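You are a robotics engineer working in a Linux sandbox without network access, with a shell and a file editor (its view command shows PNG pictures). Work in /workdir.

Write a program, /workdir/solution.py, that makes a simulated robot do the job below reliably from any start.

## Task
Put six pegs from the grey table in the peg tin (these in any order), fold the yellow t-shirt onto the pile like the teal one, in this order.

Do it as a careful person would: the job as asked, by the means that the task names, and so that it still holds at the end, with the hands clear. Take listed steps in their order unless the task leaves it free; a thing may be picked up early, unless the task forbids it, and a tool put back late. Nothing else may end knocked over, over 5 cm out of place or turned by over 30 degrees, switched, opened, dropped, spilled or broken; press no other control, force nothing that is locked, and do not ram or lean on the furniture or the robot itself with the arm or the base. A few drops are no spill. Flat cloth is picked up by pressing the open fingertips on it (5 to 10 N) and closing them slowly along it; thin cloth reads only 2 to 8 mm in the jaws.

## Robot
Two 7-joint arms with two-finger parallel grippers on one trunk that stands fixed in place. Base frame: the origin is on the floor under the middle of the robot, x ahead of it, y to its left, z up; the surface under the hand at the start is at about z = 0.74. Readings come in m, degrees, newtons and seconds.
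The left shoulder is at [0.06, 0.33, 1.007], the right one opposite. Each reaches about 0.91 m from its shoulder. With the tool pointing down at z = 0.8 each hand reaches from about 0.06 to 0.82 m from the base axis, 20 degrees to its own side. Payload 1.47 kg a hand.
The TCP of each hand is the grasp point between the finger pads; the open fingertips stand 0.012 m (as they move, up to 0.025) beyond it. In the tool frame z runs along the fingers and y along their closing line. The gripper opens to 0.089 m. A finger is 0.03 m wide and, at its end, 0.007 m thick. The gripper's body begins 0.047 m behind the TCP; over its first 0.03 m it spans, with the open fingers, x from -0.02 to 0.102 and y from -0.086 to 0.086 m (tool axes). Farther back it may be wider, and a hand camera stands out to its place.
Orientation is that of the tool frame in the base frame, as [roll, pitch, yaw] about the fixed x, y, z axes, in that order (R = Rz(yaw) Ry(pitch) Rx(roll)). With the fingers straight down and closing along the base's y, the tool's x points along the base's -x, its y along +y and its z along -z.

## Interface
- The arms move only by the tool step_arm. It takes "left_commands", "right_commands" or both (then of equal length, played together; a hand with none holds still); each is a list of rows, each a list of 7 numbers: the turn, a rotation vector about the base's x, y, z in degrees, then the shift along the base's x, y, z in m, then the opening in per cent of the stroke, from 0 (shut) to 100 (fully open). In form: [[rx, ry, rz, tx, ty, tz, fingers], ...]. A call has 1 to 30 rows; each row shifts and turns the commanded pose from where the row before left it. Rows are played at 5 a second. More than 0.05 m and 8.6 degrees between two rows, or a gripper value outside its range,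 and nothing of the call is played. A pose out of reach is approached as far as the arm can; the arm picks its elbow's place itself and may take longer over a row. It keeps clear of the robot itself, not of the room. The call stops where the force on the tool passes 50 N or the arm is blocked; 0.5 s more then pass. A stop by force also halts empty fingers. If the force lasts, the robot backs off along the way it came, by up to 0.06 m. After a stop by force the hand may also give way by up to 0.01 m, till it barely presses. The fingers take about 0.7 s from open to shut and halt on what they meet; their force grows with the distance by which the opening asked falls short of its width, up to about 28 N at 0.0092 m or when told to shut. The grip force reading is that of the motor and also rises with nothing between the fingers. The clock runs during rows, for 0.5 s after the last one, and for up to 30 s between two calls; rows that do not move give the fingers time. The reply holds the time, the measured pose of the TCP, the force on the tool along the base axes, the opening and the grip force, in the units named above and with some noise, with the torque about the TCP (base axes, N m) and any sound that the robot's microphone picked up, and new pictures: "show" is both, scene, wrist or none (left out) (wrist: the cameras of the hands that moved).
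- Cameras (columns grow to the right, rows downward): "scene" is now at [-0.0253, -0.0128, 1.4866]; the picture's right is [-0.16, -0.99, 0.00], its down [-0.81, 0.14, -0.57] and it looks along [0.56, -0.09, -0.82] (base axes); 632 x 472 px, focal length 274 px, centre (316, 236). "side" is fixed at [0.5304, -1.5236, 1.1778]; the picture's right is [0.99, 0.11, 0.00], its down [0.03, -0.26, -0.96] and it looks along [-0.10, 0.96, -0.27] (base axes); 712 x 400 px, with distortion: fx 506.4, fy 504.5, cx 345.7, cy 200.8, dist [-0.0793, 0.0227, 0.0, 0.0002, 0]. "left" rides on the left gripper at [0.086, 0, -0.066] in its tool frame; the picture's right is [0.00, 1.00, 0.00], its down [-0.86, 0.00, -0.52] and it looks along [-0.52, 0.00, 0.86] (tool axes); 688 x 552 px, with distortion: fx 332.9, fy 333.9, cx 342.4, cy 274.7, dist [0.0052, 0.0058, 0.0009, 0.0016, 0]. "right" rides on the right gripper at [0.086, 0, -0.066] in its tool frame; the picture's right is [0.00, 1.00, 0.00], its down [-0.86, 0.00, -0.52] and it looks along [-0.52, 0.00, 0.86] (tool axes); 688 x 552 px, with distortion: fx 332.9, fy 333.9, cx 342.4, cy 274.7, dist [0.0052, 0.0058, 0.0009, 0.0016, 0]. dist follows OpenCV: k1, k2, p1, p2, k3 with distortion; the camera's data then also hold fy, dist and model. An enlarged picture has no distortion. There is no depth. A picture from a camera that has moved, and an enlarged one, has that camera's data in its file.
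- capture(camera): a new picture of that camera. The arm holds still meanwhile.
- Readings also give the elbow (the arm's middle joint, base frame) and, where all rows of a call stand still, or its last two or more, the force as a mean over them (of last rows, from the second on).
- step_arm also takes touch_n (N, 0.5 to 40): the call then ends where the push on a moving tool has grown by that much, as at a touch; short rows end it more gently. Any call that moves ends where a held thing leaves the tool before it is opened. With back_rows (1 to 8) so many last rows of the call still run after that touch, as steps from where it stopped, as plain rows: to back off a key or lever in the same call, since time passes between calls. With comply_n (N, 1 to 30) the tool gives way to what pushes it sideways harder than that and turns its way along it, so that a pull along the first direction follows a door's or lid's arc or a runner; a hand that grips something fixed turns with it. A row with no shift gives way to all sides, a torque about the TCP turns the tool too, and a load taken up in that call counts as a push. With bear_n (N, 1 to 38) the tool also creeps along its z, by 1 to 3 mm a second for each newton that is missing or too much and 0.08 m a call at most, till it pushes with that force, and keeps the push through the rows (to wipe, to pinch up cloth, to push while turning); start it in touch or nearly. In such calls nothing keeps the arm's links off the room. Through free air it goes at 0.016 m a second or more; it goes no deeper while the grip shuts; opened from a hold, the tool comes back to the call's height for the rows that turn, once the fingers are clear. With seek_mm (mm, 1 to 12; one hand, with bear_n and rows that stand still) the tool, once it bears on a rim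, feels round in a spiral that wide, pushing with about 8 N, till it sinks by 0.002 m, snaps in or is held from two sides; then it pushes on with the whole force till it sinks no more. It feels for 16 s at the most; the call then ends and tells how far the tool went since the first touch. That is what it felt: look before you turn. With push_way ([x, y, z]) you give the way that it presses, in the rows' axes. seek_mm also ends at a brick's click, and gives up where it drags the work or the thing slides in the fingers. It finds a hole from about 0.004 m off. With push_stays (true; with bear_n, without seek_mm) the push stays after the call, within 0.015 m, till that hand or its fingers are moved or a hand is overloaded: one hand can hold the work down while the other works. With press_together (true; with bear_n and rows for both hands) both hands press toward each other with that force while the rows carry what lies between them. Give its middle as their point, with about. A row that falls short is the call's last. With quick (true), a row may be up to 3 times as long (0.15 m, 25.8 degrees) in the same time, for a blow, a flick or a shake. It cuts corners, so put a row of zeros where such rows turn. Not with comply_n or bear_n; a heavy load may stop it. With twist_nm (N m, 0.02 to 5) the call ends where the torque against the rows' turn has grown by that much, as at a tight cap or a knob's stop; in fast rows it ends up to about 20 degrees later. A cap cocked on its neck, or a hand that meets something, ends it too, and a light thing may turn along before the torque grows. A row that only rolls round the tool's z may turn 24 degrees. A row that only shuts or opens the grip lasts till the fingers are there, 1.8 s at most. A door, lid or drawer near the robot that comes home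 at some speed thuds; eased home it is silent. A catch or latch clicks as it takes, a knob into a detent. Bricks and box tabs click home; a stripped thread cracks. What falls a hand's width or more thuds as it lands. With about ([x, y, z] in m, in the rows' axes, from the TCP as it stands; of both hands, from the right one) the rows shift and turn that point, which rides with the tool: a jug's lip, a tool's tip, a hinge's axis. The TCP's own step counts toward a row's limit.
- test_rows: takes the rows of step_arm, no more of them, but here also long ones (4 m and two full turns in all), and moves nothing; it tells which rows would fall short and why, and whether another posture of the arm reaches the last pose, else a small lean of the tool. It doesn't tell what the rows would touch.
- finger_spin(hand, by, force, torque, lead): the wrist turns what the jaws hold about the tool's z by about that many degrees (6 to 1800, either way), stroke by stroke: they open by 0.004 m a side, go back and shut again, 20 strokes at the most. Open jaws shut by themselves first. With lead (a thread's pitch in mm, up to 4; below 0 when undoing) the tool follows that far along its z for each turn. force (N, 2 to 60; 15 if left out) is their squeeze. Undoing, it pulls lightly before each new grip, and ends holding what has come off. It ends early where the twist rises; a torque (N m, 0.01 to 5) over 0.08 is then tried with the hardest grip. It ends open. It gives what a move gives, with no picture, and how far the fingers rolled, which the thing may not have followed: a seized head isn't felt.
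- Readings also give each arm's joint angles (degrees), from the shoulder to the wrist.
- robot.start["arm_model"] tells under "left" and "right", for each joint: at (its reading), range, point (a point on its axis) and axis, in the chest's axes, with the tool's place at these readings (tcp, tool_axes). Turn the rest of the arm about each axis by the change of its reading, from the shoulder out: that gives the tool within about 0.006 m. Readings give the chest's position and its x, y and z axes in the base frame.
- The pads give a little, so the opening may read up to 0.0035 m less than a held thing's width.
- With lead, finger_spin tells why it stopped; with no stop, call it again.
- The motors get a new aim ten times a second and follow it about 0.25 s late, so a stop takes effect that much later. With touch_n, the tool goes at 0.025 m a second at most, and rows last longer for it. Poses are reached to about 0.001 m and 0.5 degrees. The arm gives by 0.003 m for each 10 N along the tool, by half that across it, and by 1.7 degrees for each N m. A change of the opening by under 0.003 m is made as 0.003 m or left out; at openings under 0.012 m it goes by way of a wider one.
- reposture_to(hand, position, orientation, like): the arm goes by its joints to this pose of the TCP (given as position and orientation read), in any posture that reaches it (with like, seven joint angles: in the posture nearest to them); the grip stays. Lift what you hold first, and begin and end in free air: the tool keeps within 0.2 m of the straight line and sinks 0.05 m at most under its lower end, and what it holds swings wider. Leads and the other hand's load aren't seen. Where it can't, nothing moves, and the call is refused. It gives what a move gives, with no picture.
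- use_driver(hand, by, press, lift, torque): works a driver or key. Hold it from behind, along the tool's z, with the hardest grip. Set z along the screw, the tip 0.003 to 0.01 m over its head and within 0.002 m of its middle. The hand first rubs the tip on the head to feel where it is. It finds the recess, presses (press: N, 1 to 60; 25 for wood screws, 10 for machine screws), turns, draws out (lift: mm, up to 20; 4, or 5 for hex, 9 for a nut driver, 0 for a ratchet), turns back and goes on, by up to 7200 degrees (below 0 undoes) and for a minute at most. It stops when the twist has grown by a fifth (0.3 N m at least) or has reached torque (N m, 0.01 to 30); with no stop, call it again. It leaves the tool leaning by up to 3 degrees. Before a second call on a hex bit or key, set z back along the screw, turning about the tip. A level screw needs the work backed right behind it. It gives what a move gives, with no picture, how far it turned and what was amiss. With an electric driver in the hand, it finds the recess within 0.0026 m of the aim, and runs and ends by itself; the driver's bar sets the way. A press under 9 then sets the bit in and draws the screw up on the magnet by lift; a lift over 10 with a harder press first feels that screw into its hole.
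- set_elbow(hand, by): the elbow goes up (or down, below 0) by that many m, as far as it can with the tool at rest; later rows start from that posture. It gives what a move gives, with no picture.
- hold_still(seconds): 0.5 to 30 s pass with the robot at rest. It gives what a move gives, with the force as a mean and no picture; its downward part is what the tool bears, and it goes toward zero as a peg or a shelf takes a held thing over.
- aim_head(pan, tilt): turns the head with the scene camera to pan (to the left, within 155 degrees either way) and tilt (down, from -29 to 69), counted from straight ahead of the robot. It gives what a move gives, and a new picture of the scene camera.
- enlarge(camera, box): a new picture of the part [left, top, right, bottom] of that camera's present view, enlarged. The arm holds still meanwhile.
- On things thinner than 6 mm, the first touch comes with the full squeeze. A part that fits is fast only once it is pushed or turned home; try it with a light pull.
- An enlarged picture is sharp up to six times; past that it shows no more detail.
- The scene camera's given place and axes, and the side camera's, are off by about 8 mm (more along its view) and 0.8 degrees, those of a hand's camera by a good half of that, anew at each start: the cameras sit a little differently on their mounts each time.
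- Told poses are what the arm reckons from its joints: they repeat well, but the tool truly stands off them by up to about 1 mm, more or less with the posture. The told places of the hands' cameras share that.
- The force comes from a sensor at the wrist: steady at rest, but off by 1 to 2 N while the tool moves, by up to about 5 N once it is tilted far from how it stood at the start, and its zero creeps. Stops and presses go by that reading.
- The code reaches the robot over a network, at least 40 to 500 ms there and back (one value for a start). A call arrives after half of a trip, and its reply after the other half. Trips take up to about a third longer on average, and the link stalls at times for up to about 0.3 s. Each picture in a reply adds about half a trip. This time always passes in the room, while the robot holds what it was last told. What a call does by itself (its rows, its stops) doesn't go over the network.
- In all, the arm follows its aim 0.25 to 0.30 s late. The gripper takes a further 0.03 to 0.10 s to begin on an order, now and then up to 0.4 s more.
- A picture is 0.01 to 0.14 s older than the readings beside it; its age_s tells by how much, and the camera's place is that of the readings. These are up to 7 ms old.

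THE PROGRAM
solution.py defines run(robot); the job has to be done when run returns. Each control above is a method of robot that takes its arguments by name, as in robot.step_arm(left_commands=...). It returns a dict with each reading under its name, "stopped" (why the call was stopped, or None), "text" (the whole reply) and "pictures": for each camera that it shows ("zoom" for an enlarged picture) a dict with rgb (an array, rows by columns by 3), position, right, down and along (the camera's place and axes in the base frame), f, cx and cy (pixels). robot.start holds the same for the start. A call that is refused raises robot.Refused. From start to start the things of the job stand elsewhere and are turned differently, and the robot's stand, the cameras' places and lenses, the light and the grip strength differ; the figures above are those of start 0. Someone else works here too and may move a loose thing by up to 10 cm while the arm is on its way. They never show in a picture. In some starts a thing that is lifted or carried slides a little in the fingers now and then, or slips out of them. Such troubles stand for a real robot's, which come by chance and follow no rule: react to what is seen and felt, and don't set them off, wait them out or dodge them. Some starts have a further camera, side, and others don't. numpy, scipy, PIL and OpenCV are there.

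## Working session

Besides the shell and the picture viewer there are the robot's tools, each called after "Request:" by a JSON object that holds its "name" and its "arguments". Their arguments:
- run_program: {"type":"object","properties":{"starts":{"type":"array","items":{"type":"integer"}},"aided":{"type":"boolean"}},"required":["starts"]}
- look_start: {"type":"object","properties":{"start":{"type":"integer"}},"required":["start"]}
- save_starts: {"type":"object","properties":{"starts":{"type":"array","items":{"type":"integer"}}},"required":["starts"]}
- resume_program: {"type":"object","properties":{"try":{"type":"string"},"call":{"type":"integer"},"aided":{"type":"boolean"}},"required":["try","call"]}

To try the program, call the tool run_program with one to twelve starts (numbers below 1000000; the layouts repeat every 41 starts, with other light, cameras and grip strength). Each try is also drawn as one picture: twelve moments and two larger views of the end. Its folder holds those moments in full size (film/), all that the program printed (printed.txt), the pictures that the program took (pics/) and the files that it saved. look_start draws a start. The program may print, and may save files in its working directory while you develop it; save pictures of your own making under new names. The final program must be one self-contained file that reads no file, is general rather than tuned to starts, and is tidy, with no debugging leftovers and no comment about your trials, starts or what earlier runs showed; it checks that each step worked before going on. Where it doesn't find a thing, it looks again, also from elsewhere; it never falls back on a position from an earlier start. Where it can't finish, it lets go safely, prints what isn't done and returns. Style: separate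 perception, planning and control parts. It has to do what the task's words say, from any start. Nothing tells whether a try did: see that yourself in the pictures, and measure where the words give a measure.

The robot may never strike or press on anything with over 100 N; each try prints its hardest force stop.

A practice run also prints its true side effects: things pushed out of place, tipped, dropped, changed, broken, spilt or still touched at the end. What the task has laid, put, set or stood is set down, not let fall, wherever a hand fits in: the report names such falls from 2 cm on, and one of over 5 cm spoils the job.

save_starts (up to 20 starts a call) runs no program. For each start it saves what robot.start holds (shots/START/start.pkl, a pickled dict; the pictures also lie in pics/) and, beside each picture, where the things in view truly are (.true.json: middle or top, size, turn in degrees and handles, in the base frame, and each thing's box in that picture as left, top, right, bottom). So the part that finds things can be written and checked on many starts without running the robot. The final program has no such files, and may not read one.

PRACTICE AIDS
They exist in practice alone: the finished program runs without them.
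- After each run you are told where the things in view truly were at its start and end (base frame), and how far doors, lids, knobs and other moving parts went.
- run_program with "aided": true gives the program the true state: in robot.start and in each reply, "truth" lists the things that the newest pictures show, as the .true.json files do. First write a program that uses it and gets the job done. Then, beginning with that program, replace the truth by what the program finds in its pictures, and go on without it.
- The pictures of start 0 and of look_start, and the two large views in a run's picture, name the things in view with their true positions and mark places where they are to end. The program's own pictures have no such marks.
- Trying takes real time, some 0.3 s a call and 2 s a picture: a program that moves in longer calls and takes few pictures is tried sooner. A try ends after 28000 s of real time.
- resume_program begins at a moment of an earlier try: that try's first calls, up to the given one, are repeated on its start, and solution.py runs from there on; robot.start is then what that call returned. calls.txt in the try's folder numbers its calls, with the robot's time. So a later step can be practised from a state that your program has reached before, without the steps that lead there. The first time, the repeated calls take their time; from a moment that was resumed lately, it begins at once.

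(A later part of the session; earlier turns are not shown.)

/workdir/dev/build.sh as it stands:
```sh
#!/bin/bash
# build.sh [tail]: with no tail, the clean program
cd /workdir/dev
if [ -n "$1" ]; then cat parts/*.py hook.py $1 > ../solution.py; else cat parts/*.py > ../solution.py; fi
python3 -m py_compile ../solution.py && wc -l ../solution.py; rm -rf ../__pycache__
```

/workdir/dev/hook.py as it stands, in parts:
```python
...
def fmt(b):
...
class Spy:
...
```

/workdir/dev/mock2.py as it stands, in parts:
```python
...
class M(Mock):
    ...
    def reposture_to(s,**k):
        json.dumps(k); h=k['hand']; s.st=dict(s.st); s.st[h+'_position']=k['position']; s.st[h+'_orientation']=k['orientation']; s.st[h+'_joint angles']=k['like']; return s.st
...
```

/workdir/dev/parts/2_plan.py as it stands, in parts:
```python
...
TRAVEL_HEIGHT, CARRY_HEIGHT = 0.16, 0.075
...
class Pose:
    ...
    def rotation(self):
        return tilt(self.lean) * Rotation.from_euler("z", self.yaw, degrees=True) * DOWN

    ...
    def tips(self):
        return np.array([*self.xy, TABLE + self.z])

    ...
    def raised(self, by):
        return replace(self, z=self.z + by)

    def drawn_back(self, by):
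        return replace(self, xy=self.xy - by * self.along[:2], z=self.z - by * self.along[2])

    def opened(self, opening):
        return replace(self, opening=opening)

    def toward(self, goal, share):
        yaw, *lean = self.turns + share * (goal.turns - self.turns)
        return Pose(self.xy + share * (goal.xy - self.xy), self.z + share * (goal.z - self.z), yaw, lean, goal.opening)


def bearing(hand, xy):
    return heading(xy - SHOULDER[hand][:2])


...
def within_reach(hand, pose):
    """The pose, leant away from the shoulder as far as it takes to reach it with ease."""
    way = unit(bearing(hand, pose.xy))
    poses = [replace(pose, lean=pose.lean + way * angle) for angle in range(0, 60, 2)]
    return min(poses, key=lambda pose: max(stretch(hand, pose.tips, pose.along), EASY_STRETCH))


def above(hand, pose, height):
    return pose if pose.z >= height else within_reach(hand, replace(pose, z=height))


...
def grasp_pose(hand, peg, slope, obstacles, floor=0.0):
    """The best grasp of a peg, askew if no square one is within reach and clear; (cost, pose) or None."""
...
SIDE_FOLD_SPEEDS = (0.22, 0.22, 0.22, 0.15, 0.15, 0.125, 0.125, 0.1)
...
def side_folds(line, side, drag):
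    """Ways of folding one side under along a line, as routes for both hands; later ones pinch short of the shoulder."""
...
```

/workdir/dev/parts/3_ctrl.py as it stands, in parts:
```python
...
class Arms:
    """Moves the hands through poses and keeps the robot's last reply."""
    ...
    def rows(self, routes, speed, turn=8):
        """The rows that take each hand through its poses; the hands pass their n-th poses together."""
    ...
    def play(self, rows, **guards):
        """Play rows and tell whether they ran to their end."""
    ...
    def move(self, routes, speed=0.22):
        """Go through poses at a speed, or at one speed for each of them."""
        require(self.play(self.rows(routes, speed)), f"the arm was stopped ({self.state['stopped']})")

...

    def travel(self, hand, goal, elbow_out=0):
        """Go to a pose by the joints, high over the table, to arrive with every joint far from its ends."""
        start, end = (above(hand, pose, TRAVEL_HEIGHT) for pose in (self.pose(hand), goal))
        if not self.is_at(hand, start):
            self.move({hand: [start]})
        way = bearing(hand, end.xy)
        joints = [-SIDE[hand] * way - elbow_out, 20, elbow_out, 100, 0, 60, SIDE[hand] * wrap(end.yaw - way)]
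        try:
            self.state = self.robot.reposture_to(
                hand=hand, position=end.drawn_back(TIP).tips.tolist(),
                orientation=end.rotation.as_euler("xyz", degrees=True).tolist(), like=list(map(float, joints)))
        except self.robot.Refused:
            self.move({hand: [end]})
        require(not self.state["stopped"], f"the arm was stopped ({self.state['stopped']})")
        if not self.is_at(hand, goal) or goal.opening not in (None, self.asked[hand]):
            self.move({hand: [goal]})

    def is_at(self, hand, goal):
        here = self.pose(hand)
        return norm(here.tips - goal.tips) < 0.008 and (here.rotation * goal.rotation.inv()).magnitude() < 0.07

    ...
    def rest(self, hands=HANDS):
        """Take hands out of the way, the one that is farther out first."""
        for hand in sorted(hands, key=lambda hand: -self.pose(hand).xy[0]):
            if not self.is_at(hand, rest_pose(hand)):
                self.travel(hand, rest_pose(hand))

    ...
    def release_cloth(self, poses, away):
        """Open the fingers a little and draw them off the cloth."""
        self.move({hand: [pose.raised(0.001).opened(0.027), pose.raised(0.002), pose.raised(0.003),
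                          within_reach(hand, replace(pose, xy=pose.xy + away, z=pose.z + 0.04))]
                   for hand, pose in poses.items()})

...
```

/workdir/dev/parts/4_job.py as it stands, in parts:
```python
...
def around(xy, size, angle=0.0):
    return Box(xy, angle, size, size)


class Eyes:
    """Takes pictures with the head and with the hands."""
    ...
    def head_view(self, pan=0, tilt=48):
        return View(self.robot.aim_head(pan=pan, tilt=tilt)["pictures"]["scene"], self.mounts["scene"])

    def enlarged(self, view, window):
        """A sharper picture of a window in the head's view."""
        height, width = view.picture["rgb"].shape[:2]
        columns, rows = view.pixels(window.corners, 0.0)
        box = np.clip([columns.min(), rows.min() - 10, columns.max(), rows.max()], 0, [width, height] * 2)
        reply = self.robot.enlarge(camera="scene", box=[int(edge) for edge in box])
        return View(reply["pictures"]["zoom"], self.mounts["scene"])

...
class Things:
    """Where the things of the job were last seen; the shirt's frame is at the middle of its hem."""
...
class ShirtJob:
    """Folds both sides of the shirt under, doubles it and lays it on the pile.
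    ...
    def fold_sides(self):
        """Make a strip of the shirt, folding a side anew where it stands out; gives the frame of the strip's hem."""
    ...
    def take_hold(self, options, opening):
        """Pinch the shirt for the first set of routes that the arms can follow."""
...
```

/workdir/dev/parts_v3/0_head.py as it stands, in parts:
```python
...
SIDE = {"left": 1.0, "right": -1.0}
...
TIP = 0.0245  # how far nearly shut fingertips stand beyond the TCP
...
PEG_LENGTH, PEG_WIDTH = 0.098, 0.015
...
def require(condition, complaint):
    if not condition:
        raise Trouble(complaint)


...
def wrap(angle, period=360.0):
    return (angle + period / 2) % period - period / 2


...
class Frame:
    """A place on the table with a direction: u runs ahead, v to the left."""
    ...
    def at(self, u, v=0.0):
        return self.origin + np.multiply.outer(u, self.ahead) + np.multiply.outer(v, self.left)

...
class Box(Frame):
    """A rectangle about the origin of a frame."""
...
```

```bash
cd /workdir/dev; grep -B14 -A22 REFUSED ../runs/029_start324/log.txt | grep -v PIC | cut -c1-170; grep -c REFUSED ../runs/0[12]*/log.txt | grep -v ':0' | tr '\n' ' '; sed -n 1,148p parts/2_plan.py
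```

```text
  #122 t186 r293  r3 P(0.487,-0.455,0.021 y-90 l-0,0 o0.0361) F[-0.2,-0.6,-0.1] q[-16,14,-1,134,0,33,73]
  #123 t187 r295 ['touch_n'] r4 P(0.485,-0.455,0.002 y-90 l0,0 o0.0356) F[-0.1,-0.2,0.0] q[-16,16,-1,135,1,29,73]
  #124 t189 r297  r2 P(0.485,-0.456,0.001 y-90 l0,0 o0.0156) F[-0.1,-0.2,0.1] q[-16,16,-1,135,1,29,73]
grasp [right,P(0.486,-0.455,0.003 y-90 l0,-0 o0.036)] -> True
pick_up [B(0.491,-0.458 a91.5 0.098x0.015),{left:40,right:0}] -> [right,P(0.486,-0.455,0.003 y-90 l0,-0 o0.036)]
place_between_hands [F(0.398,-0.002 a-0.6),{left:40,right:0},[[B(0.936,0.372 a-13.4 0.152x0.160),0.05],[B(0.695,-0.421 a-17.7 0.213x0.177),0.042]]] -> B(0.466,-0.238 a-54
  #125 t192 r303  r8 P(0.465,-0.239,0.053 y-54 l0,0 o0.0156) F[-0.1,-0.3,-0.1] q[0,4,13,140,-2,36,68]
  #126 t193 r305  r2 P(0.466,-0.238,0.018 y-54 l-0,-0 o0.0156) F[-0.1,-0.1,0.0] q[0,10,12,140,-5,30,71]
  #127 t194 r309 ['touch_n'] r4 P(0.465,-0.237,0.002 y-54 l-0,0 o0.0156) F[0.1,-0.3,0.0] q[0,13,12,140,-5,28,71]
  #128 t196 r311  r2 P(0.465,-0.237,0.002 y-54 l-0,0 o0.022) F[-0.3,-0.2,0.1] q[0,13,12,140,-5,28,71]
  #129 t197 r313  r4 P(0.465,-0.238,0.101 y-54 l-0,0 o0.022) F[0.0,-0.2,0.3] q[0,-2,13,137,1,45,67]
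set_down [right,P(0.466,-0.238,0.003 y-54 l0,-0 o0.036),0.015] -> True
  #130 t198 r314  r2 P(0.465,-0.238,0.160 y-54 l-0,0 o0.022) F[-0.1,-0.2,0.0] q[0,-8,12,132,2,55,66]
  #131 t202 r321 REPOSTURE right [-40, -30, -2, 132, -1, 78, -102] None
  REFUSED reposture_to it found no way there; nothing moved
  #133 t208 r329  l18 P(0.430,-0.186,0.161 y-55 l23,-32 o0.0363) F[-0.4,0.1,-0.1] q[-67,-29,122,118,76,16,-57]
  #134 t209 r331  l2 P(0.429,-0.186,0.095 y-54 l23,-33 o0.0363) F[-0.5,0.4,0.4] q[-75,-36,131,115,97,15,-74]
find_pegs [B(0.466,-0.238 a0.0 0.400x0.400)] -> [B(0.467,-0.238 a125.6 0.098x0.015)]
  #137 t212 r336  l3 P(0.471,-0.244,0.029 y-54 l23,-33 o0.0363) F[-1.2,0.3,0.5] q[-87,-54,138,97,101,18,-72]
  #138 t213 r338 ['touch_n'] l4 P(0.472,-0.244,0.011 y-54 l23,-33 o0.0363) F[-0.5,0.4,0.2] q[-87,-56,139,95,105,18,-75]
  #139 t214 r340  l2 P(0.472,-0.245,0.011 y-54 l23,-32 o0.0156) F[-0.6,0.6,0.5] q[-87,-56,139,95,104,18,-73]
grasp [left,P(0.471,-0.244,0.011 y-54 l23,-33 o0.036)] -> True
pick_up [B(0.466,-0.238 a-54.5 0.098x0.015),{left:40}] -> [left,P(0.471,-0.244,0.011 y-54 l23,-33 o0.036)]
  #140 t220 r352  l21 P(0.934,0.371,0.091 y-14 l48,-11 o0.0156) F[-0.8,0.1,0.1] q[-164,-80,122,46,102,40,-60]
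tin_is_at [B(0.936,0.372 a-13.4 0.152x0.160)] -> True
  #143 t223 r359  l2 P(0.934,0.373,0.056 y-13 l44,-10 o0.0156) F[-0.8,0.3,0.1] q[-168,-86,120,37,98,42,-53]
  #144 t225 r364 ['touch_n'] l9 P(0.934,0.371,0.030 y-14 l44,-11 o0.0156) F[-0.6,-0.1,0.6] q[-170,-89,120,32,99,40,-52]
   TEXT stopped in row 8 (left hand): the force on the tool changed by as much as was asked; the commanded pose now lies on the row's line, as far along as the tool got
  #145 t226 r367  l2 P(0.934,0.372,0.030 y-14 l44,-11 o0.0224) F[-0.2,0.3,1.0] q[-170,-89,120,32,99,40,-52]
  #146 t228 r370  l3 P(0.933,0.371,0.100 y-14 l48,-11 o0.0224) F[-0.9,-0.2,0.0] q[-163,-80,121,46,102,41,-60]
set_down [left,P(0.934,0.372,0.016 y-13 l44,-10 o0.022),0.04] -> True
  #147 t229 r372  l2 P(0.933,0.370,0.160 y-14 l47,-11 o0.0224) F[-0.2,-0.4,-0.1] q[-162,-75,118,47,98,45,-55]
  #148 t232 r377 REPOSTURE left [-40, -30, -2, 132, -1, 78, -102] None
../runs/012_start138/log.txt:1 ../runs/012_start143/log.txt:1 ../runs/012_start145/log.txt:2 ../runs/012_start146/log.txt:1 ../runs/013_start135/log.txt:1 ../runs/014_start168/log.txt:1 ../runs/014_start180/log.txt:10 ../runs/014_start196/log.txt:10 ../runs/029_start324/log.txt:1 

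# ------------------------------------------------------------------ planning

UP = np.array([0.0, 0.0, 1.0])
DOWN = Rotation.from_euler("x", 180, degrees=True)
MOST_STRETCH, EASY_STRETCH, LEAST_STRETCH = 0.645, 0.63, 0.15
MOST_TWIST = 150.0  # of the hand against the way from its shoulder
HALF_FINGER = 0.0135
RELEASE_OPENING = 0.022
TRAVEL_HEIGHT, CARRY_HEIGHT = 0.16, 0.075


def cost_of(option):
    return option[0]


def tilt(lean):
    return Rotation.from_rotvec([lean[1], -lean[0], 0.0], degrees=True)


@dataclass(frozen=True)
class Pose:
    """Where the fingertips are.

    z counts from the table, yaw is the way to the hand's camera, and lean is the way and the angle by which
    the tips lead the wrist. With no opening the fingers stay as they are.
    """
    xy: np.ndarray
    z: float
    yaw: float
    lean: tuple = (0.0, 0.0)
    opening: float = None

    @classmethod
    def of(cls, tips, rotation, near_yaw):
        along = rotation.apply(UP)
        lean = unit(heading(along)) * np.degrees(np.arctan2(norm(along[:2]), -along[2]))
        yaw = heading((tilt(lean).inv() * rotation).apply([1, 0, 0]))
        return cls(tips[:2], tips[2] - TABLE, near_yaw + wrap(yaw - near_yaw), lean)

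    @property
    def rotation(self):
        return tilt(self.lean) * Rotation.from_euler("z", self.yaw, degrees=True) * DOWN

    @property
    def along(self):
        return tilt(self.lean).apply(-UP)

    @property
    def tips(self):
        return np.array([*self.xy, TABLE + self.z])

    @property
    def turns(self):
        return np.array([self.yaw, *self.lean])

    def raised(self, by):
        return replace(self, z=self.z + by)

    def drawn_back(self, by):
        return replace(self, xy=self.xy - by * self.along[:2], z=self.z - by * self.along[2])

    def opened(self, opening):
        return replace(self, opening=opening)

    def toward(self, goal, share):
        yaw, *lean = self.turns + share * (goal.turns - self.turns)
        return Pose(self.xy + share * (goal.xy - self.xy), self.z + share * (goal.z - self.z), yaw, lean, goal.opening)


def bearing(hand, xy):
    return heading(xy - SHOULDER[hand][:2])


def nearest_yaw(hand, xy, yaw):
    return bearing(hand, xy) + wrap(yaw - bearing(hand, xy))


def stretch(hand, tips, along):
    """The distance from shoulder to wrist; the wrist stands 0.076 beside the tool's axis, toward the shoulder."""
    flange = tips - 0.2715 * along - SHOULDER[hand]
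    lengthwise = np.sum(flange * along, axis=-1)
    return np.hypot(lengthwise, np.sqrt(np.maximum(np.sum(flange ** 2, axis=-1) - lengthwise ** 2, 0)) - 0.076)


def reaches(hand, pose, most=MOST_STRETCH):
    return LEAST_STRETCH < stretch(hand, pose.tips, pose.along) < most


def within_reach(hand, pose):
    """The pose, leant away from the shoulder as far as it takes to reach it with ease."""
    way = unit(bearing(hand, pose.xy))
    poses = [replace(pose, lean=pose.lean + way * angle) for angle in range(0, 60, 2)]
    return min(poses, key=lambda pose: max(stretch(hand, pose.tips, pose.along), EASY_STRETCH))


def above(hand, pose, height):
    return pose if pose.z >= height else within_reach(hand, replace(pose, z=height))


def corner_drop(lean):
    """How much lower than its middle the corner of a leaning fingertip is."""
    return HALF_FINGER * abs(np.sin(np.radians(lean)))


def rest_pose(hand):
    """Beside the work, out of the head camera's way."""
    return Pose(np.array([0.3, 0.55 * SIDE[hand]]), 0.28, -60 * SIDE[hand])


def view_pose(hand, xy, distance, twist=0.0, least_lean=0):
    """A pose from which the hand's camera has a place in view, clear of the fingers."""
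    way = bearing(hand, xy)
    for angle in range(least_lean, 60, 2):
        aim = Pose(xy, 0.0, way + twist, unit(way) * angle)
        pose = Pose.of(aim.tips + aim.rotation.apply([0.4 * distance - 0.05, 0, -distance]), aim.rotation, aim.yaw)
        if reaches(hand, pose, EASY_STRETCH - 0.01):
            break
    return pose


def clearance(pose, obstacles):
    """The room between the hand's lower part and some (box, height) obstacles."""
    back = np.arange(0, 0.09, 0.006)
    half_width = pose.opening / 2 + np.interp(back, (0, 0.03, 0.04, 0.05, 0.07), (0.007, 0.012, 0.018, 0.028, 0.05))
    half_depth = np.where(back < 0.07, HALF_FINGER, 0.02)
    points = pose.tips + pose.rotation.apply(np.vstack([np.column_stack([x * half_depth, y * half_width, -back])
                                                        for x, y in product((-1, 0, 1), (-1, 1))]))
    return min((np.maximum(box.distance(points[:, :2]), points[:, 2] - TABLE - height).min()
                for box, height in obstacles), default=1.0)


def peg_pose(hand, peg, slope, obstacles=(), floor=0.0, shifts=(0.0,), openings=(0.036, 0.026), skew=0):
    """The best way to have a peg between the fingers, leaning along it by about slope; (cost, pose) or None.

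    Fingers that come down askew turn the peg as they shut.
    """
    options = []
    for end, angle, shift, opening in product((0, 180), range(-15, 46, 5), shifts, openings):
        yaw = peg.angle + end + skew
        xy = peg.origin + unit(yaw - skew) * shift + unit(yaw) * 0.008 * np.sin(np.radians(2 * angle))
        pose = Pose(xy, floor + 0.0025 + corner_drop(angle), nearest_yaw(hand, xy, yaw), unit(yaw) * angle, opening)
        twist = abs(pose.yaw - bearing(hand, xy))
        if twist < MOST_TWIST and reaches(hand, pose):
            cost = (abs(angle - slope) / 15) ** 2 + twist / 200 + 30 * abs(shift) + 0.7 * (opening != openings[0])
            cost += 400 * max(0.008 - clearance(pose, obstacles), 0) + 0.5 * (not reaches(hand, pose, EASY_STRETCH))
            options.append((cost, pose))
```

```bash
cd /workdir/dev; export OMP_NUM_THREADS=1; cp -r parts parts_v4; python3 - <<'E'
p='parts/3_ctrl.py'; t=open(p).read()
a=t.index('    def travel(self'); b=t.index('    def is_at(self')
t=t[:a]+'''    def swing(self, hand, goal, elbow_out):
        """Go to a pose by the joints, to arrive with every joint far from its ends; tell whether there was a way."""
        way = bearing(hand, goal.xy)
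        joints = [-SIDE[hand] * way - elbow_out, 20, elbow_out, 100, 0, 60, SIDE[hand] * wrap(goal.yaw - way)]
        try:
            self.state = self.robot.reposture_to(
                hand=hand, position=goal.drawn_back(TIP).tips.tolist(),
                orientation=goal.rotation.as_euler("xyz", degrees=True).tolist(), like=list(map(float, joints)))
        except self.robot.Refused:
            return False
        require(not self.state["stopped"], f"the arm was stopped ({self.state['stopped']})")
        return True

    def travel(self, hand, goal, elbow_out=0):
        """Go to a pose high over the table: in one swing, else in two, else straight."""
        start, end = (above(hand, pose, TRAVEL_HEIGHT) for pose in (self.pose(hand), goal))
        if not self.is_at(hand, start):
            self.move({hand: [start]})
        if not self.swing(hand, end, elbow_out):
            self.swing(hand, within_reach(hand, start.toward(end, 0.5).raised(0.05)), elbow_out)
            if not self.swing(hand, end, elbow_out):
                self.move({hand: [end]})
        if not self.is_at(hand, goal) or goal.opening not in (None, self.asked[hand]):
            self.move({hand: [goal]})

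'''+t[b:]
open(p,'w').write(t)
E
cat > x5.py <<'E'

def run(robot):
    robot = Spy(robot)
    arms = Arms(robot)
    peg = Box(np.array([0.466, -0.238]), -54.5, PEG_LENGTH, PEG_WIDTH)
    pose = grasp_pose("left", peg, 40, [])[1]
    arms.travel("left", within_reach("left", pose.drawn_back(0.11)))
    print(fmt(arms.pose("left")), np.round(arms.state["left_joint angles"]))
E
./build.sh x5.py; sed -n '130,133p' ../runs/029_start324/calls.txt | cut -c1-120; python3 mock2.py 37 4 | tail -3
```

```text
1481 ../solution.py
130 198.3 s step_arm
131 202.4 s reposture_to
132 207.5 s step_arm
133 208.8 s step_arm
37 ok 328.29999999999995
pegs 6 121.29999999999987
4 ok 230.39999999999995
```

Request:
{"name": "resume_program", "arguments": {"try": "029_start324", "call": 131}}

```text
start 324: the program ran to its end; ended at 207 s after 2 calls; force stops 0; side effects: none; picture: runs/030_start324/film.png
truly, at the start (base frame, m): peg middle [0.772, 0.375, 0.748], turned 86.0 degrees; peg tin top [0.935, 0.37, 0.744], turned -103.0 degrees; peg middle [0.652, 0.273, 0.748], turned -7.0 degrees; peg middle [0.414, -0.31, 0.748], turned 69.0 degrees; peg middle [0.594, 0.364, 0.748], turned 161.0 degrees; peg middle [0.51, -0.338, 0.748], turned 83.0 degrees; peg middle [0.487, -0.458, 0.748], turned 90.0 degrees; yellow t-shirt middle [0.626, -0.005, 0.742], its own corners (two of the hem, then the upper outer ends) [[0.394, 0.162, 0.742], [0.395, -0.171, 0.742], [0.741, -0.257, 0.743], [0.741, 0.248, 0.743]], the middle of its top edge [0.829, -0.005, 0.742], 100% lying open; folded teal t-shirt middle [0.697, -0.421, 0.771], turned -108.0 degrees
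truly, at the end (base frame, m): peg middle [0.938, 0.415, 0.752], turned -15.0 degrees; peg tin top [0.936, 0.37, 0.744], turned -103.0 degrees; peg middle [0.905, 0.31, 0.752], turned 168.0 degrees; peg middle [0.917, 0.337, 0.752], turned -15.0 degrees; peg middle [0.935, 0.398, 0.752], turned 167.0 degrees; peg middle [0.917, 0.364, 0.752], turned 171.0 degrees; peg middle [0.467, -0.239, 0.748], turned 126.0 degrees; yellow t-shirt middle [0.626, -0.005, 0.742], its own corners (two of the hem, then the upper outer ends) [[0.394, 0.162, 0.742], [0.395, -0.171, 0.742], [0.741, -0.257, 0.743], [0.741, 0.248, 0.743]], the middle of its top edge [0.829, -0.005, 0.742], 100% lying open; folded teal t-shirt middle [0.697, -0.421, 0.771], turned -108.0 degrees; folded blue t-shirt middle [0.706, -0.419, 0.75], turned -111.0 degrees; fudge box middle [0.535, -0.71, 0.75], turned -8.0 degrees
truly, parts that move: blue mailer left inner wall turns from 90 (shut) to 0 (open) degrees: 0 at the start, 0 to 0 on the way, 0 at the end; blue mailer left wall top turns from 90 (shut) to 0 (open) degrees: 0 at the start, 0 to 0 on the way, 0 at the end
P(0.429,-0.187,0.096 y-55 l23,-33 oNone) [ 56.  25.   8. 121.  55.  -9. -51.]
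```

```bash
cd /workdir/dev; export OMP_NUM_THREADS=1; grep -n "def reposture_to" -A4 mock2.py mock.py 2>/dev/null | head -14; cat > x6.py <<'E'

def run(robot):
    robot = Spy(robot)
    arms = Arms(robot); eyes = Eyes(robot, arms)
    eyes.mounts.update(right=np.array([-0.0012, -0.0011, 0.01, 0.0006, -0.0024, 0.0064]), left=np.array([-0.0043, -0.0031, 0.0031, 0.0004, -0.0034, 0.0024]))
    things = Things(Frame(np.array([0.347, 0.095]), 0.1), None, Box(np.array([0.668, -0.304]), 4.0, 0.212, 0.176))
    class Botch(ShirtJob):
        n = 0
        def fold_side(self, line, side, drag):
            self.n += 1
            if self.n != 1:
                return ShirtJob.fold_side(self, line, side, drag)
            routes = self.take_hold(side_folds(line, side, drag), 0.036)
            far = max(routes, key=lambda h: routes[h][0].xy[0])
            bad = dict(routes); bad[far] = [p if i < AT else p.opened(0.03) for i, p in enumerate(routes[far])]
            self.arms.play(self.arms.rows({h: r[1:] for h, r in bad.items()}, SIDE_FOLD_SPEEDS))
            self.arms.release_cloth({hand: self.arms.pose(hand).raised(0.003) for hand in routes}, 0.015 * side * line.left)
            self.arms.rest()
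    try:
        print(fmt(Botch(arms, eyes, things).fold_sides()))
    except Trouble as t:
        print(t)
    eyes.enlarged(eyes.head_view(), around(things.shirt.at(0.22), 0.55))
AT = 2
E
./build.sh x6.py; sed -n '137,140p' ../runs/029_start326/calls.txt
```

```text
mock2.py:17:    def reposture_to(s,**k):
mock2.py-18-        json.dumps(k); h=k['hand']; s.st=dict(s.st); s.st[h+'_position']=k['position']; s.st[h+'_orientation']=k['orientation']; s.st[h+'_joint angles']=k['like']; return s.st
mock2.py-19-for n in sys.argv[1:]:
mock2.py-20-    T=L[n]; r=M(int(n)); arms=Arms(r); eyes=Eyes(r,arms)
mock2.py-21-    sh=Frame(np.array(T['shirt'][:2]),T['shirt'][2]).moved(-.232); tin=Box(np.array(T['tin'][:2]),T['tin'][2],.16,.15); pile=Box(np.array(T['teal'][:2]),T['teal'][2],.214,.177)
1497 ../solution.py
137 203.6 s step_arm
138 204.7 s hold_still
139 204.8 s capture
140 208.1 s reposture_to
```

Request:
{"name": "resume_program", "arguments": {"try": "029_start326", "call": 139}}

```text
start 326: the program ran to its end; ended at 347 s after 62 calls; force stops 0; side effects: none; picture: runs/031_start326/film.png
truly, at the start (base frame, m): peg middle [0.583, 0.412, 0.748], turned 72.0 degrees; peg tin top [0.764, 0.553, 0.744], turned 81.0 degrees; peg middle [0.463, -0.314, 0.748], turned -177.0 degrees; peg middle [0.489, 0.452, 0.748], turned 78.0 degrees; peg middle [0.416, 0.575, 0.748], turned -109.0 degrees; peg middle [0.39, -0.236, 0.748], turned -94.0 degrees; peg middle [0.511, -0.111, 0.748], turned -164.0 degrees; yellow t-shirt middle [0.576, 0.095, 0.742], its own corners (two of the hem, then the upper outer ends) [[0.344, 0.262, 0.742], [0.345, -0.071, 0.742], [0.691, -0.157, 0.743], [0.691, 0.348, 0.743]], the middle of its top edge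 [0.779, 0.095, 0.742], 100% lying open
truly, at the end (base frame, m): peg middle [0.754, 0.597, 0.752], turned -162.0 degrees; peg tin top [0.764, 0.553, 0.744], turned 81.0 degrees; peg middle [0.778, 0.511, 0.752], turned 18.0 degrees; peg middle [0.771, 0.533, 0.752], turned 17.0 degrees; peg middle [0.758, 0.578, 0.752], turned -162.0 degrees; peg middle [0.767, 0.555, 0.752], turned 19.0 degrees; peg middle [0.777, 0.559, 0.767], turned -162.0 degrees; yellow t-shirt middle [0.564, 0.14, 0.749], its own corners (two of the hem, then the upper outer ends) [[0.333, 0.162, 0.742], [0.341, 0.125, 0.741], [0.697, 0.186, 0.751], [0.683, 0.143, 0.752]], the middle of its top edge [0.755, 0.158, 0.742], 47% lying open; fudge box middle [0.485, -0.61, 0.75], turned -8.0 degrees; blue mailer left inner wall middle [0.48, -0.743, 0.741], turned to 0.0 degrees (shut 90.0, open 0.0); blue mailer left wall top middle [0.48, -0.778, 0.741], turned to 0.0 degrees (shut 90.0, open 0.0); blue mailer left front ear middle [0.395, -0.826, 0.741], turned to -0.0 degrees (shut 90.0, open 0.0); blue mailer left outer wall middle [0.48, -0.814, 0.741], turned to -0.0 degrees (shut 90.0, open 0.0)
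truly, parts that move: blue mailer left inner wall turns from 90 (shut) to 0 (open) degrees: 0 at the start, 0 to 0 on the way, 0 at the end; blue mailer left front ear turns from 90 (shut) to 0 (open) degrees: -0 at the start, -0 to -0 on the way, -0 at the end; blue mailer left outer wall turns from 90 (shut) to 0 (open) degrees: -0 at the start, -0 to -0 on the way, -0 at the end; blue mailer left wall top turns from 90 (shut) to 0 (open) degrees: 0 at the start, 0 to 0 on the way, 0 at the end
F(0.337,0.140 a-0.5)
```

```bash
cd /workdir/dev; export OMP_NUM_THREADS=1; grep -E '^(fold_side|overhang|shirt_by_side|find_shirt|strip_frame)' ../runs/031_start326/log.txt | cut -c1-140; python3 - <<'E'
import cv2,glob,numpy as np
fs=sorted(glob.glob('/workdir/runs/031_start326/pics/*_left.png'))[-4:]
print([f[-12:] for f in fs])
cv2.imwrite('m0.png',np.hstack([cv2.resize(cv2.imread(f)[20:460,150:540],None,fx=.7,fy=.7,interpolation=cv2.INTER_AREA) for f in fs]))
E
sed 's/json.dumps(k); h=k\[.hand.\]; s.st=dict/import random\n        if random.random()<0.4: raise s.Refused("no way")\n        json.dumps(k); h=k["hand"]; s.st=dict/' mock2.py > mock3.py; grep -c Refused mock3.py; python3 mock3.py 37 4 | tail -4
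```

```text
find_shirt [B(0.567,0.095 a0.1 0.750x0.750)] -> F(0.347,0.095 a0.2)
shirt_by_side [arr(118860, 2),F(0.347,0.095 a0.2),-1,0.1665] -> F(0.344,0.125 a-1.2)
overhang [arr(118860, 2),F(0.346,0.216 a-1.5),1] -> 0.08738
fold_side [F(0.346,0.216 a-1.5),1,0.02] -> None
shirt_by_side [arr(106271, 2),F(0.344,0.125 a-1.2),-1,0.1665] -> F(0.341,0.149 a0.4)
overhang [arr(106271, 2),F(0.340,0.240 a0.1),1] -> -0.009767
fold_side [F(0.341,0.062 a-0.5),-1,0] -> None
shirt_by_side [arr(69090, 2),F(0.341,0.149 a0.4),1,0.091] -> F(0.336,0.134 a-2.0)
overhang [arr(69090, 2),F(0.334,0.047 a-2.9),-1] -> -0.01764
strip_frame [arr(69090, 2),F(0.336,0.134 a-2.0)] -> F(0.337,0.140 a-0.5)
['172_left.png', '194_left.png', '217_left.png', '237_left.png']
1
pegs 6 109.89999999999992
37 ok 335.5999999999999
pegs 6 130.6999999999999
4 ok 247.29999999999998
```

View /workdir/dev/m0.png

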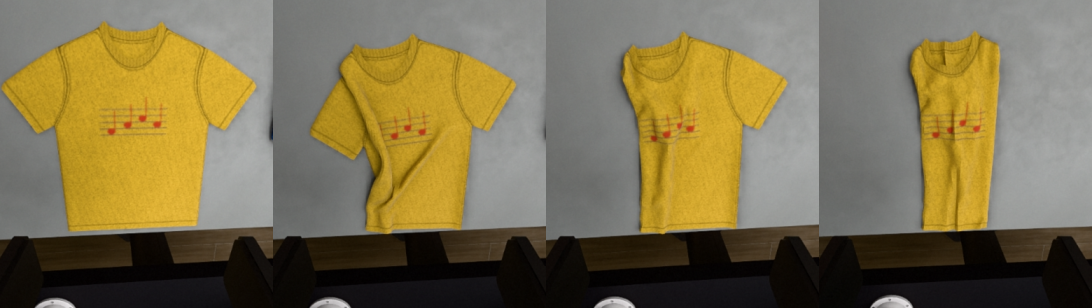

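```bash
cd /workdir/dev; sed -n '330,440p' parts/2_plan.py; ./build.sh; awk 'length>120' ../solution.py | wc -l; python3 -m pyflakes ../solution.py 2>&1 | head; grep -nE 'print|open\(|truth|TODO|debug' ../solution.py; python3 -c "
import random; random.seed(20261224)
L=[16,17,21,22,26]+random.sample([i for i in range(41) if i not in (16,17,21,22,26)],7)
print([l+41*random.randrange(100,20000) for l in L],L)"
```

```text
        trails = abs(wrap(self.facing - bearing(self.hand, self.contact))) > 50
        yaw = nearest_yaw(self.hand, self.contact, self.facing + 180 * trails)
        rotation = pusher_tilt(self.facing, self.ahead, self.aside) * Rotation.from_euler("z", yaw, degrees=True) * DOWN
        return Pose.of(np.array([*xy, TABLE + z]), rotation, yaw).opened(self.opening)


def push_costs(hand, starts, shifts, facing, depth, leans, keep_clear):
    """The cost of each of some pushes on one face with each lean, and the reach or room that it leaves to spare."""
    slants = np.arctan2(*Frame(np.zeros(2), facing).local(shifts).T[::-1])
    tips = starts + Frame(np.zeros(2), facing).at(np.full_like(slants, -depth - HALF_FINGER), -depth * np.tan(slants))
    alongs = np.array([pusher_tilt(facing, *lean).apply(-UP) for lean in leans])
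    spare = np.inf
    for xy in (tips - PUSH_RUN_UP * unit(facing), tips + shifts):
        distance = stretch(hand, np.insert(xy, 2, TABLE + 0.01, axis=1)[:, None], alongs)
        spare = np.minimum(spare, np.minimum(distance - 0.2, MOST_STRETCH - 0.008 * (leans[:, 0] < 0) - distance))
        spare = np.minimum(spare, np.linalg.norm(xy - SHOULDER[OTHER[hand]][:2], axis=1)[:, None] - 0.265)
        if keep_clear:
            spare = np.minimum(spare, keep_clear.distance(xy)[:, None] - 0.045)
    effort = 1 + np.abs(leans[:, 0] - 10) / 40 + np.abs(leans[:, 1]) / 12 + 4 * slants[:, None] ** 2
    return 0.12 + 0.04 * (hand == "left") + np.linalg.norm(shifts, axis=1)[:, None] * effort, spare


def push_graph(pile, places, laden, keep_clear=None, barred=()):
    """The cost of the best push from each place to each other one (0 for none), and how those from the first place go.

    With a shirt on the pile the fingers lean forward, so that only their tips touch, but not so far that these
    ride up on the lowest shirt. Barred are pushes from the first place that were tried in vain.
    """
    shifts = places - places[:, None]
    lengths, ways = np.linalg.norm(shifts, axis=-1), np.degrees(np.arctan2(shifts[..., 1], shifts[..., 0]))
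    aheads = (LADEN_LEAN,) if laden else (-20, -10, 0, 10)
    leans = np.array(list(product(aheads, (0, 5, -5, 10, -10, 20, -20, 30, -30, 40, -40))))
    costs, firsts = np.full_like(lengths, np.inf), {}
    for hand, (face, depth) in product(HANDS, PUSH_DEPTHS.items()):
        facing = pile.angle + face
        straight = (np.abs(wrap(ways - facing)) < (33 if face % 180 else 22)) & (lengths > 0.004)
        straight[0] &= not any(push.hand == hand and abs(wrap(push.facing - facing)) < 45 for push in barred)
        rows, columns = np.nonzero(straight)
        cost, spare = push_costs(hand, places[rows], shifts[rows, columns], facing, depth, leans, keep_clear)
        cost += 0.4 * ((spare < 0.02) & (rows[:, None] > 0))  # later pushes start only about where they are planned to
        cost[spare < 0.006] = np.inf
        better = cost.min(axis=1) < costs[rows, columns]
        costs[rows[better], columns[better]] = cost.min(axis=1)[better]
        for index in np.flatnonzero(better & (rows == 0)):
            firsts[columns[index]] = (hand, face, *leans[cost[index].argmin()])
    return np.where(np.isfinite(costs), costs, 0), firsts


def plan_push(pile, places, penalties, angle, laden, keep_clear, barred):
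    """The first push on the cheapest way that takes the pile by some of the places to one with a low penalty.

    The fingers are turned a little toward the angle that the pile is to keep.
    """
    places = np.vstack([pile.origin, places])
    costs, firsts = push_graph(pile, places, laden, keep_clear, barred)
    totals, previous = dijkstra(costs, indices=0, return_predecessors=True)
    step = 1 + np.argmin(totals[1:] + penalties)
    if not np.isfinite(totals[step] + penalties[step - 1]):
        return None
    while previous[step]:
        step = previous[step]
    hand, face, ahead, aside = firsts[step]
    shift, facing, depth = places[step] - pile.origin, pile.angle + face, PUSH_DEPTHS[face]
    offset = -depth * np.tan(np.radians(heading(shift) - facing))
    room = PILE_SIZE[int(face % 180 == 0)] - 2 * abs(offset) - 0.036
    level = (0.004 if laden else 0.01) / max(abs(np.sin(np.radians(aside))), 0.01) - 0.007
    opening = np.clip(min(level, room), 0.013, 0.078 if laden else STROKE)
    longest = 0.07 if opening < 0.04 else 0.15 if abs(offset) > 0.025 else 0.25
    return Push(hand, Frame(pile.origin, facing).at(-depth, offset), shift * min(1, longest / norm(shift)),
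                facing + np.clip(wrap(angle - pile.angle), -5, 5), ahead, aside, opening)


def pile_places(pile, home, strip):
    """Places for the pile's middle on the bare table between the strip and the pile's own place."""
    corners = strip.local(pile.corners) - strip.local(pile.origin)
    nearest, leftmost = -0.015 - corners[:, 0].min(), -FOLDED_WIDTH / 2 - 0.025 - corners[:, 1].max()
    u, v = strip.local(home.origin)
    grid = np.meshgrid(np.arange(nearest, u + 0.04, 0.02), np.arange(leftmost, v - 0.07, -0.02))
    return strip.at(*grid).reshape(-1, 2)


def fetching_push(home, strip, pile, barred):
    """The next push that brings the pile toward a place that both hands reach and that it can be pushed back from."""
    places = pile_places(pile, home, strip)
    reach = lay_reach(pile, places)
    enough = max(reach.min() + 0.005, LAY_REACH)
    if lay_reach(pile, pile.origin) < enough + 0.02:
        return None
    way_back = dijkstra(push_graph(pile, np.vstack([home.origin, places]), True)[0].T, indices=0)[1:]
    penalties = np.where(reach < enough, np.minimum(1.5 * way_back, 10), np.inf)
    cloth = Box(strip.at(SHIRT_LENGTH / 2), strip.angle, SHIRT_LENGTH, FOLDED_WIDTH)
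    return plan_push(pile, places, penalties, home.angle, False, cloth, barred)


def returning_push(home, strip, laden, pile, barred):
    """The next push that takes the pile toward its own place."""
    miss = norm(pile.origin - home.origin)
    if miss < 0.012:
        return None
    near_home = home.at(*np.meshgrid(*[(0, -0.008, 0.008, -0.016, 0.016)] * 2)).reshape(-1, 2)
    places = np.vstack([near_home, pile_places(pile, home, strip)])
    misses = np.linalg.norm(places - home.origin, axis=1)
    penalties = np.where(misses < miss - 0.006, 12 * misses, np.inf)
    return plan_push(pile, places, penalties, home.angle, laden, None, barred)


def laying_place(pile, home):
    """Where on the pile to lay the shirt, so that it is in the middle once the pile has slid home."""
    return pile.moved(*np.clip(-CREEP * pile.local(home.origin), (-0.009, -0.013), (0.009, 0.013)))
1415 ../solution.py
0
python3.13: No module named pyflakes
338:def footprint(view, window, colour, levels, least_area, cell=0.002):
353:    points = footprint(view, window, is_red, (0.01, TIN_HEIGHT), 0.01)
360:    points = footprint(view, window, is_teal, (PILE_HEIGHT - 0.014, PILE_HEIGHT - 0.006), 0.025, 0.001)
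387:    return footprint(view, window, is_yellow, (level,), 0.02, cell)
422:    points = footprint(view, window, is_yellow, (PILE_HEIGHT + 0.012, PILE_HEIGHT + 0.02), 0.02, 0.001)
1090:        """Learn how a hand's camera sits from three views of the shirt's print and weave."""
1411:        print(f"Not done: {', '.join(to_do)}; {trouble}.")
1415:        print(f"The hands are not clear: {trouble}.")
[700091, 232118, 9164, 759178, 4126, 279627, 114994, 314137, 415021, 412051, 679995, 277684] [16, 17, 21, 22, 26, 7, 30, 36, 19, 1, 10, 32]
```

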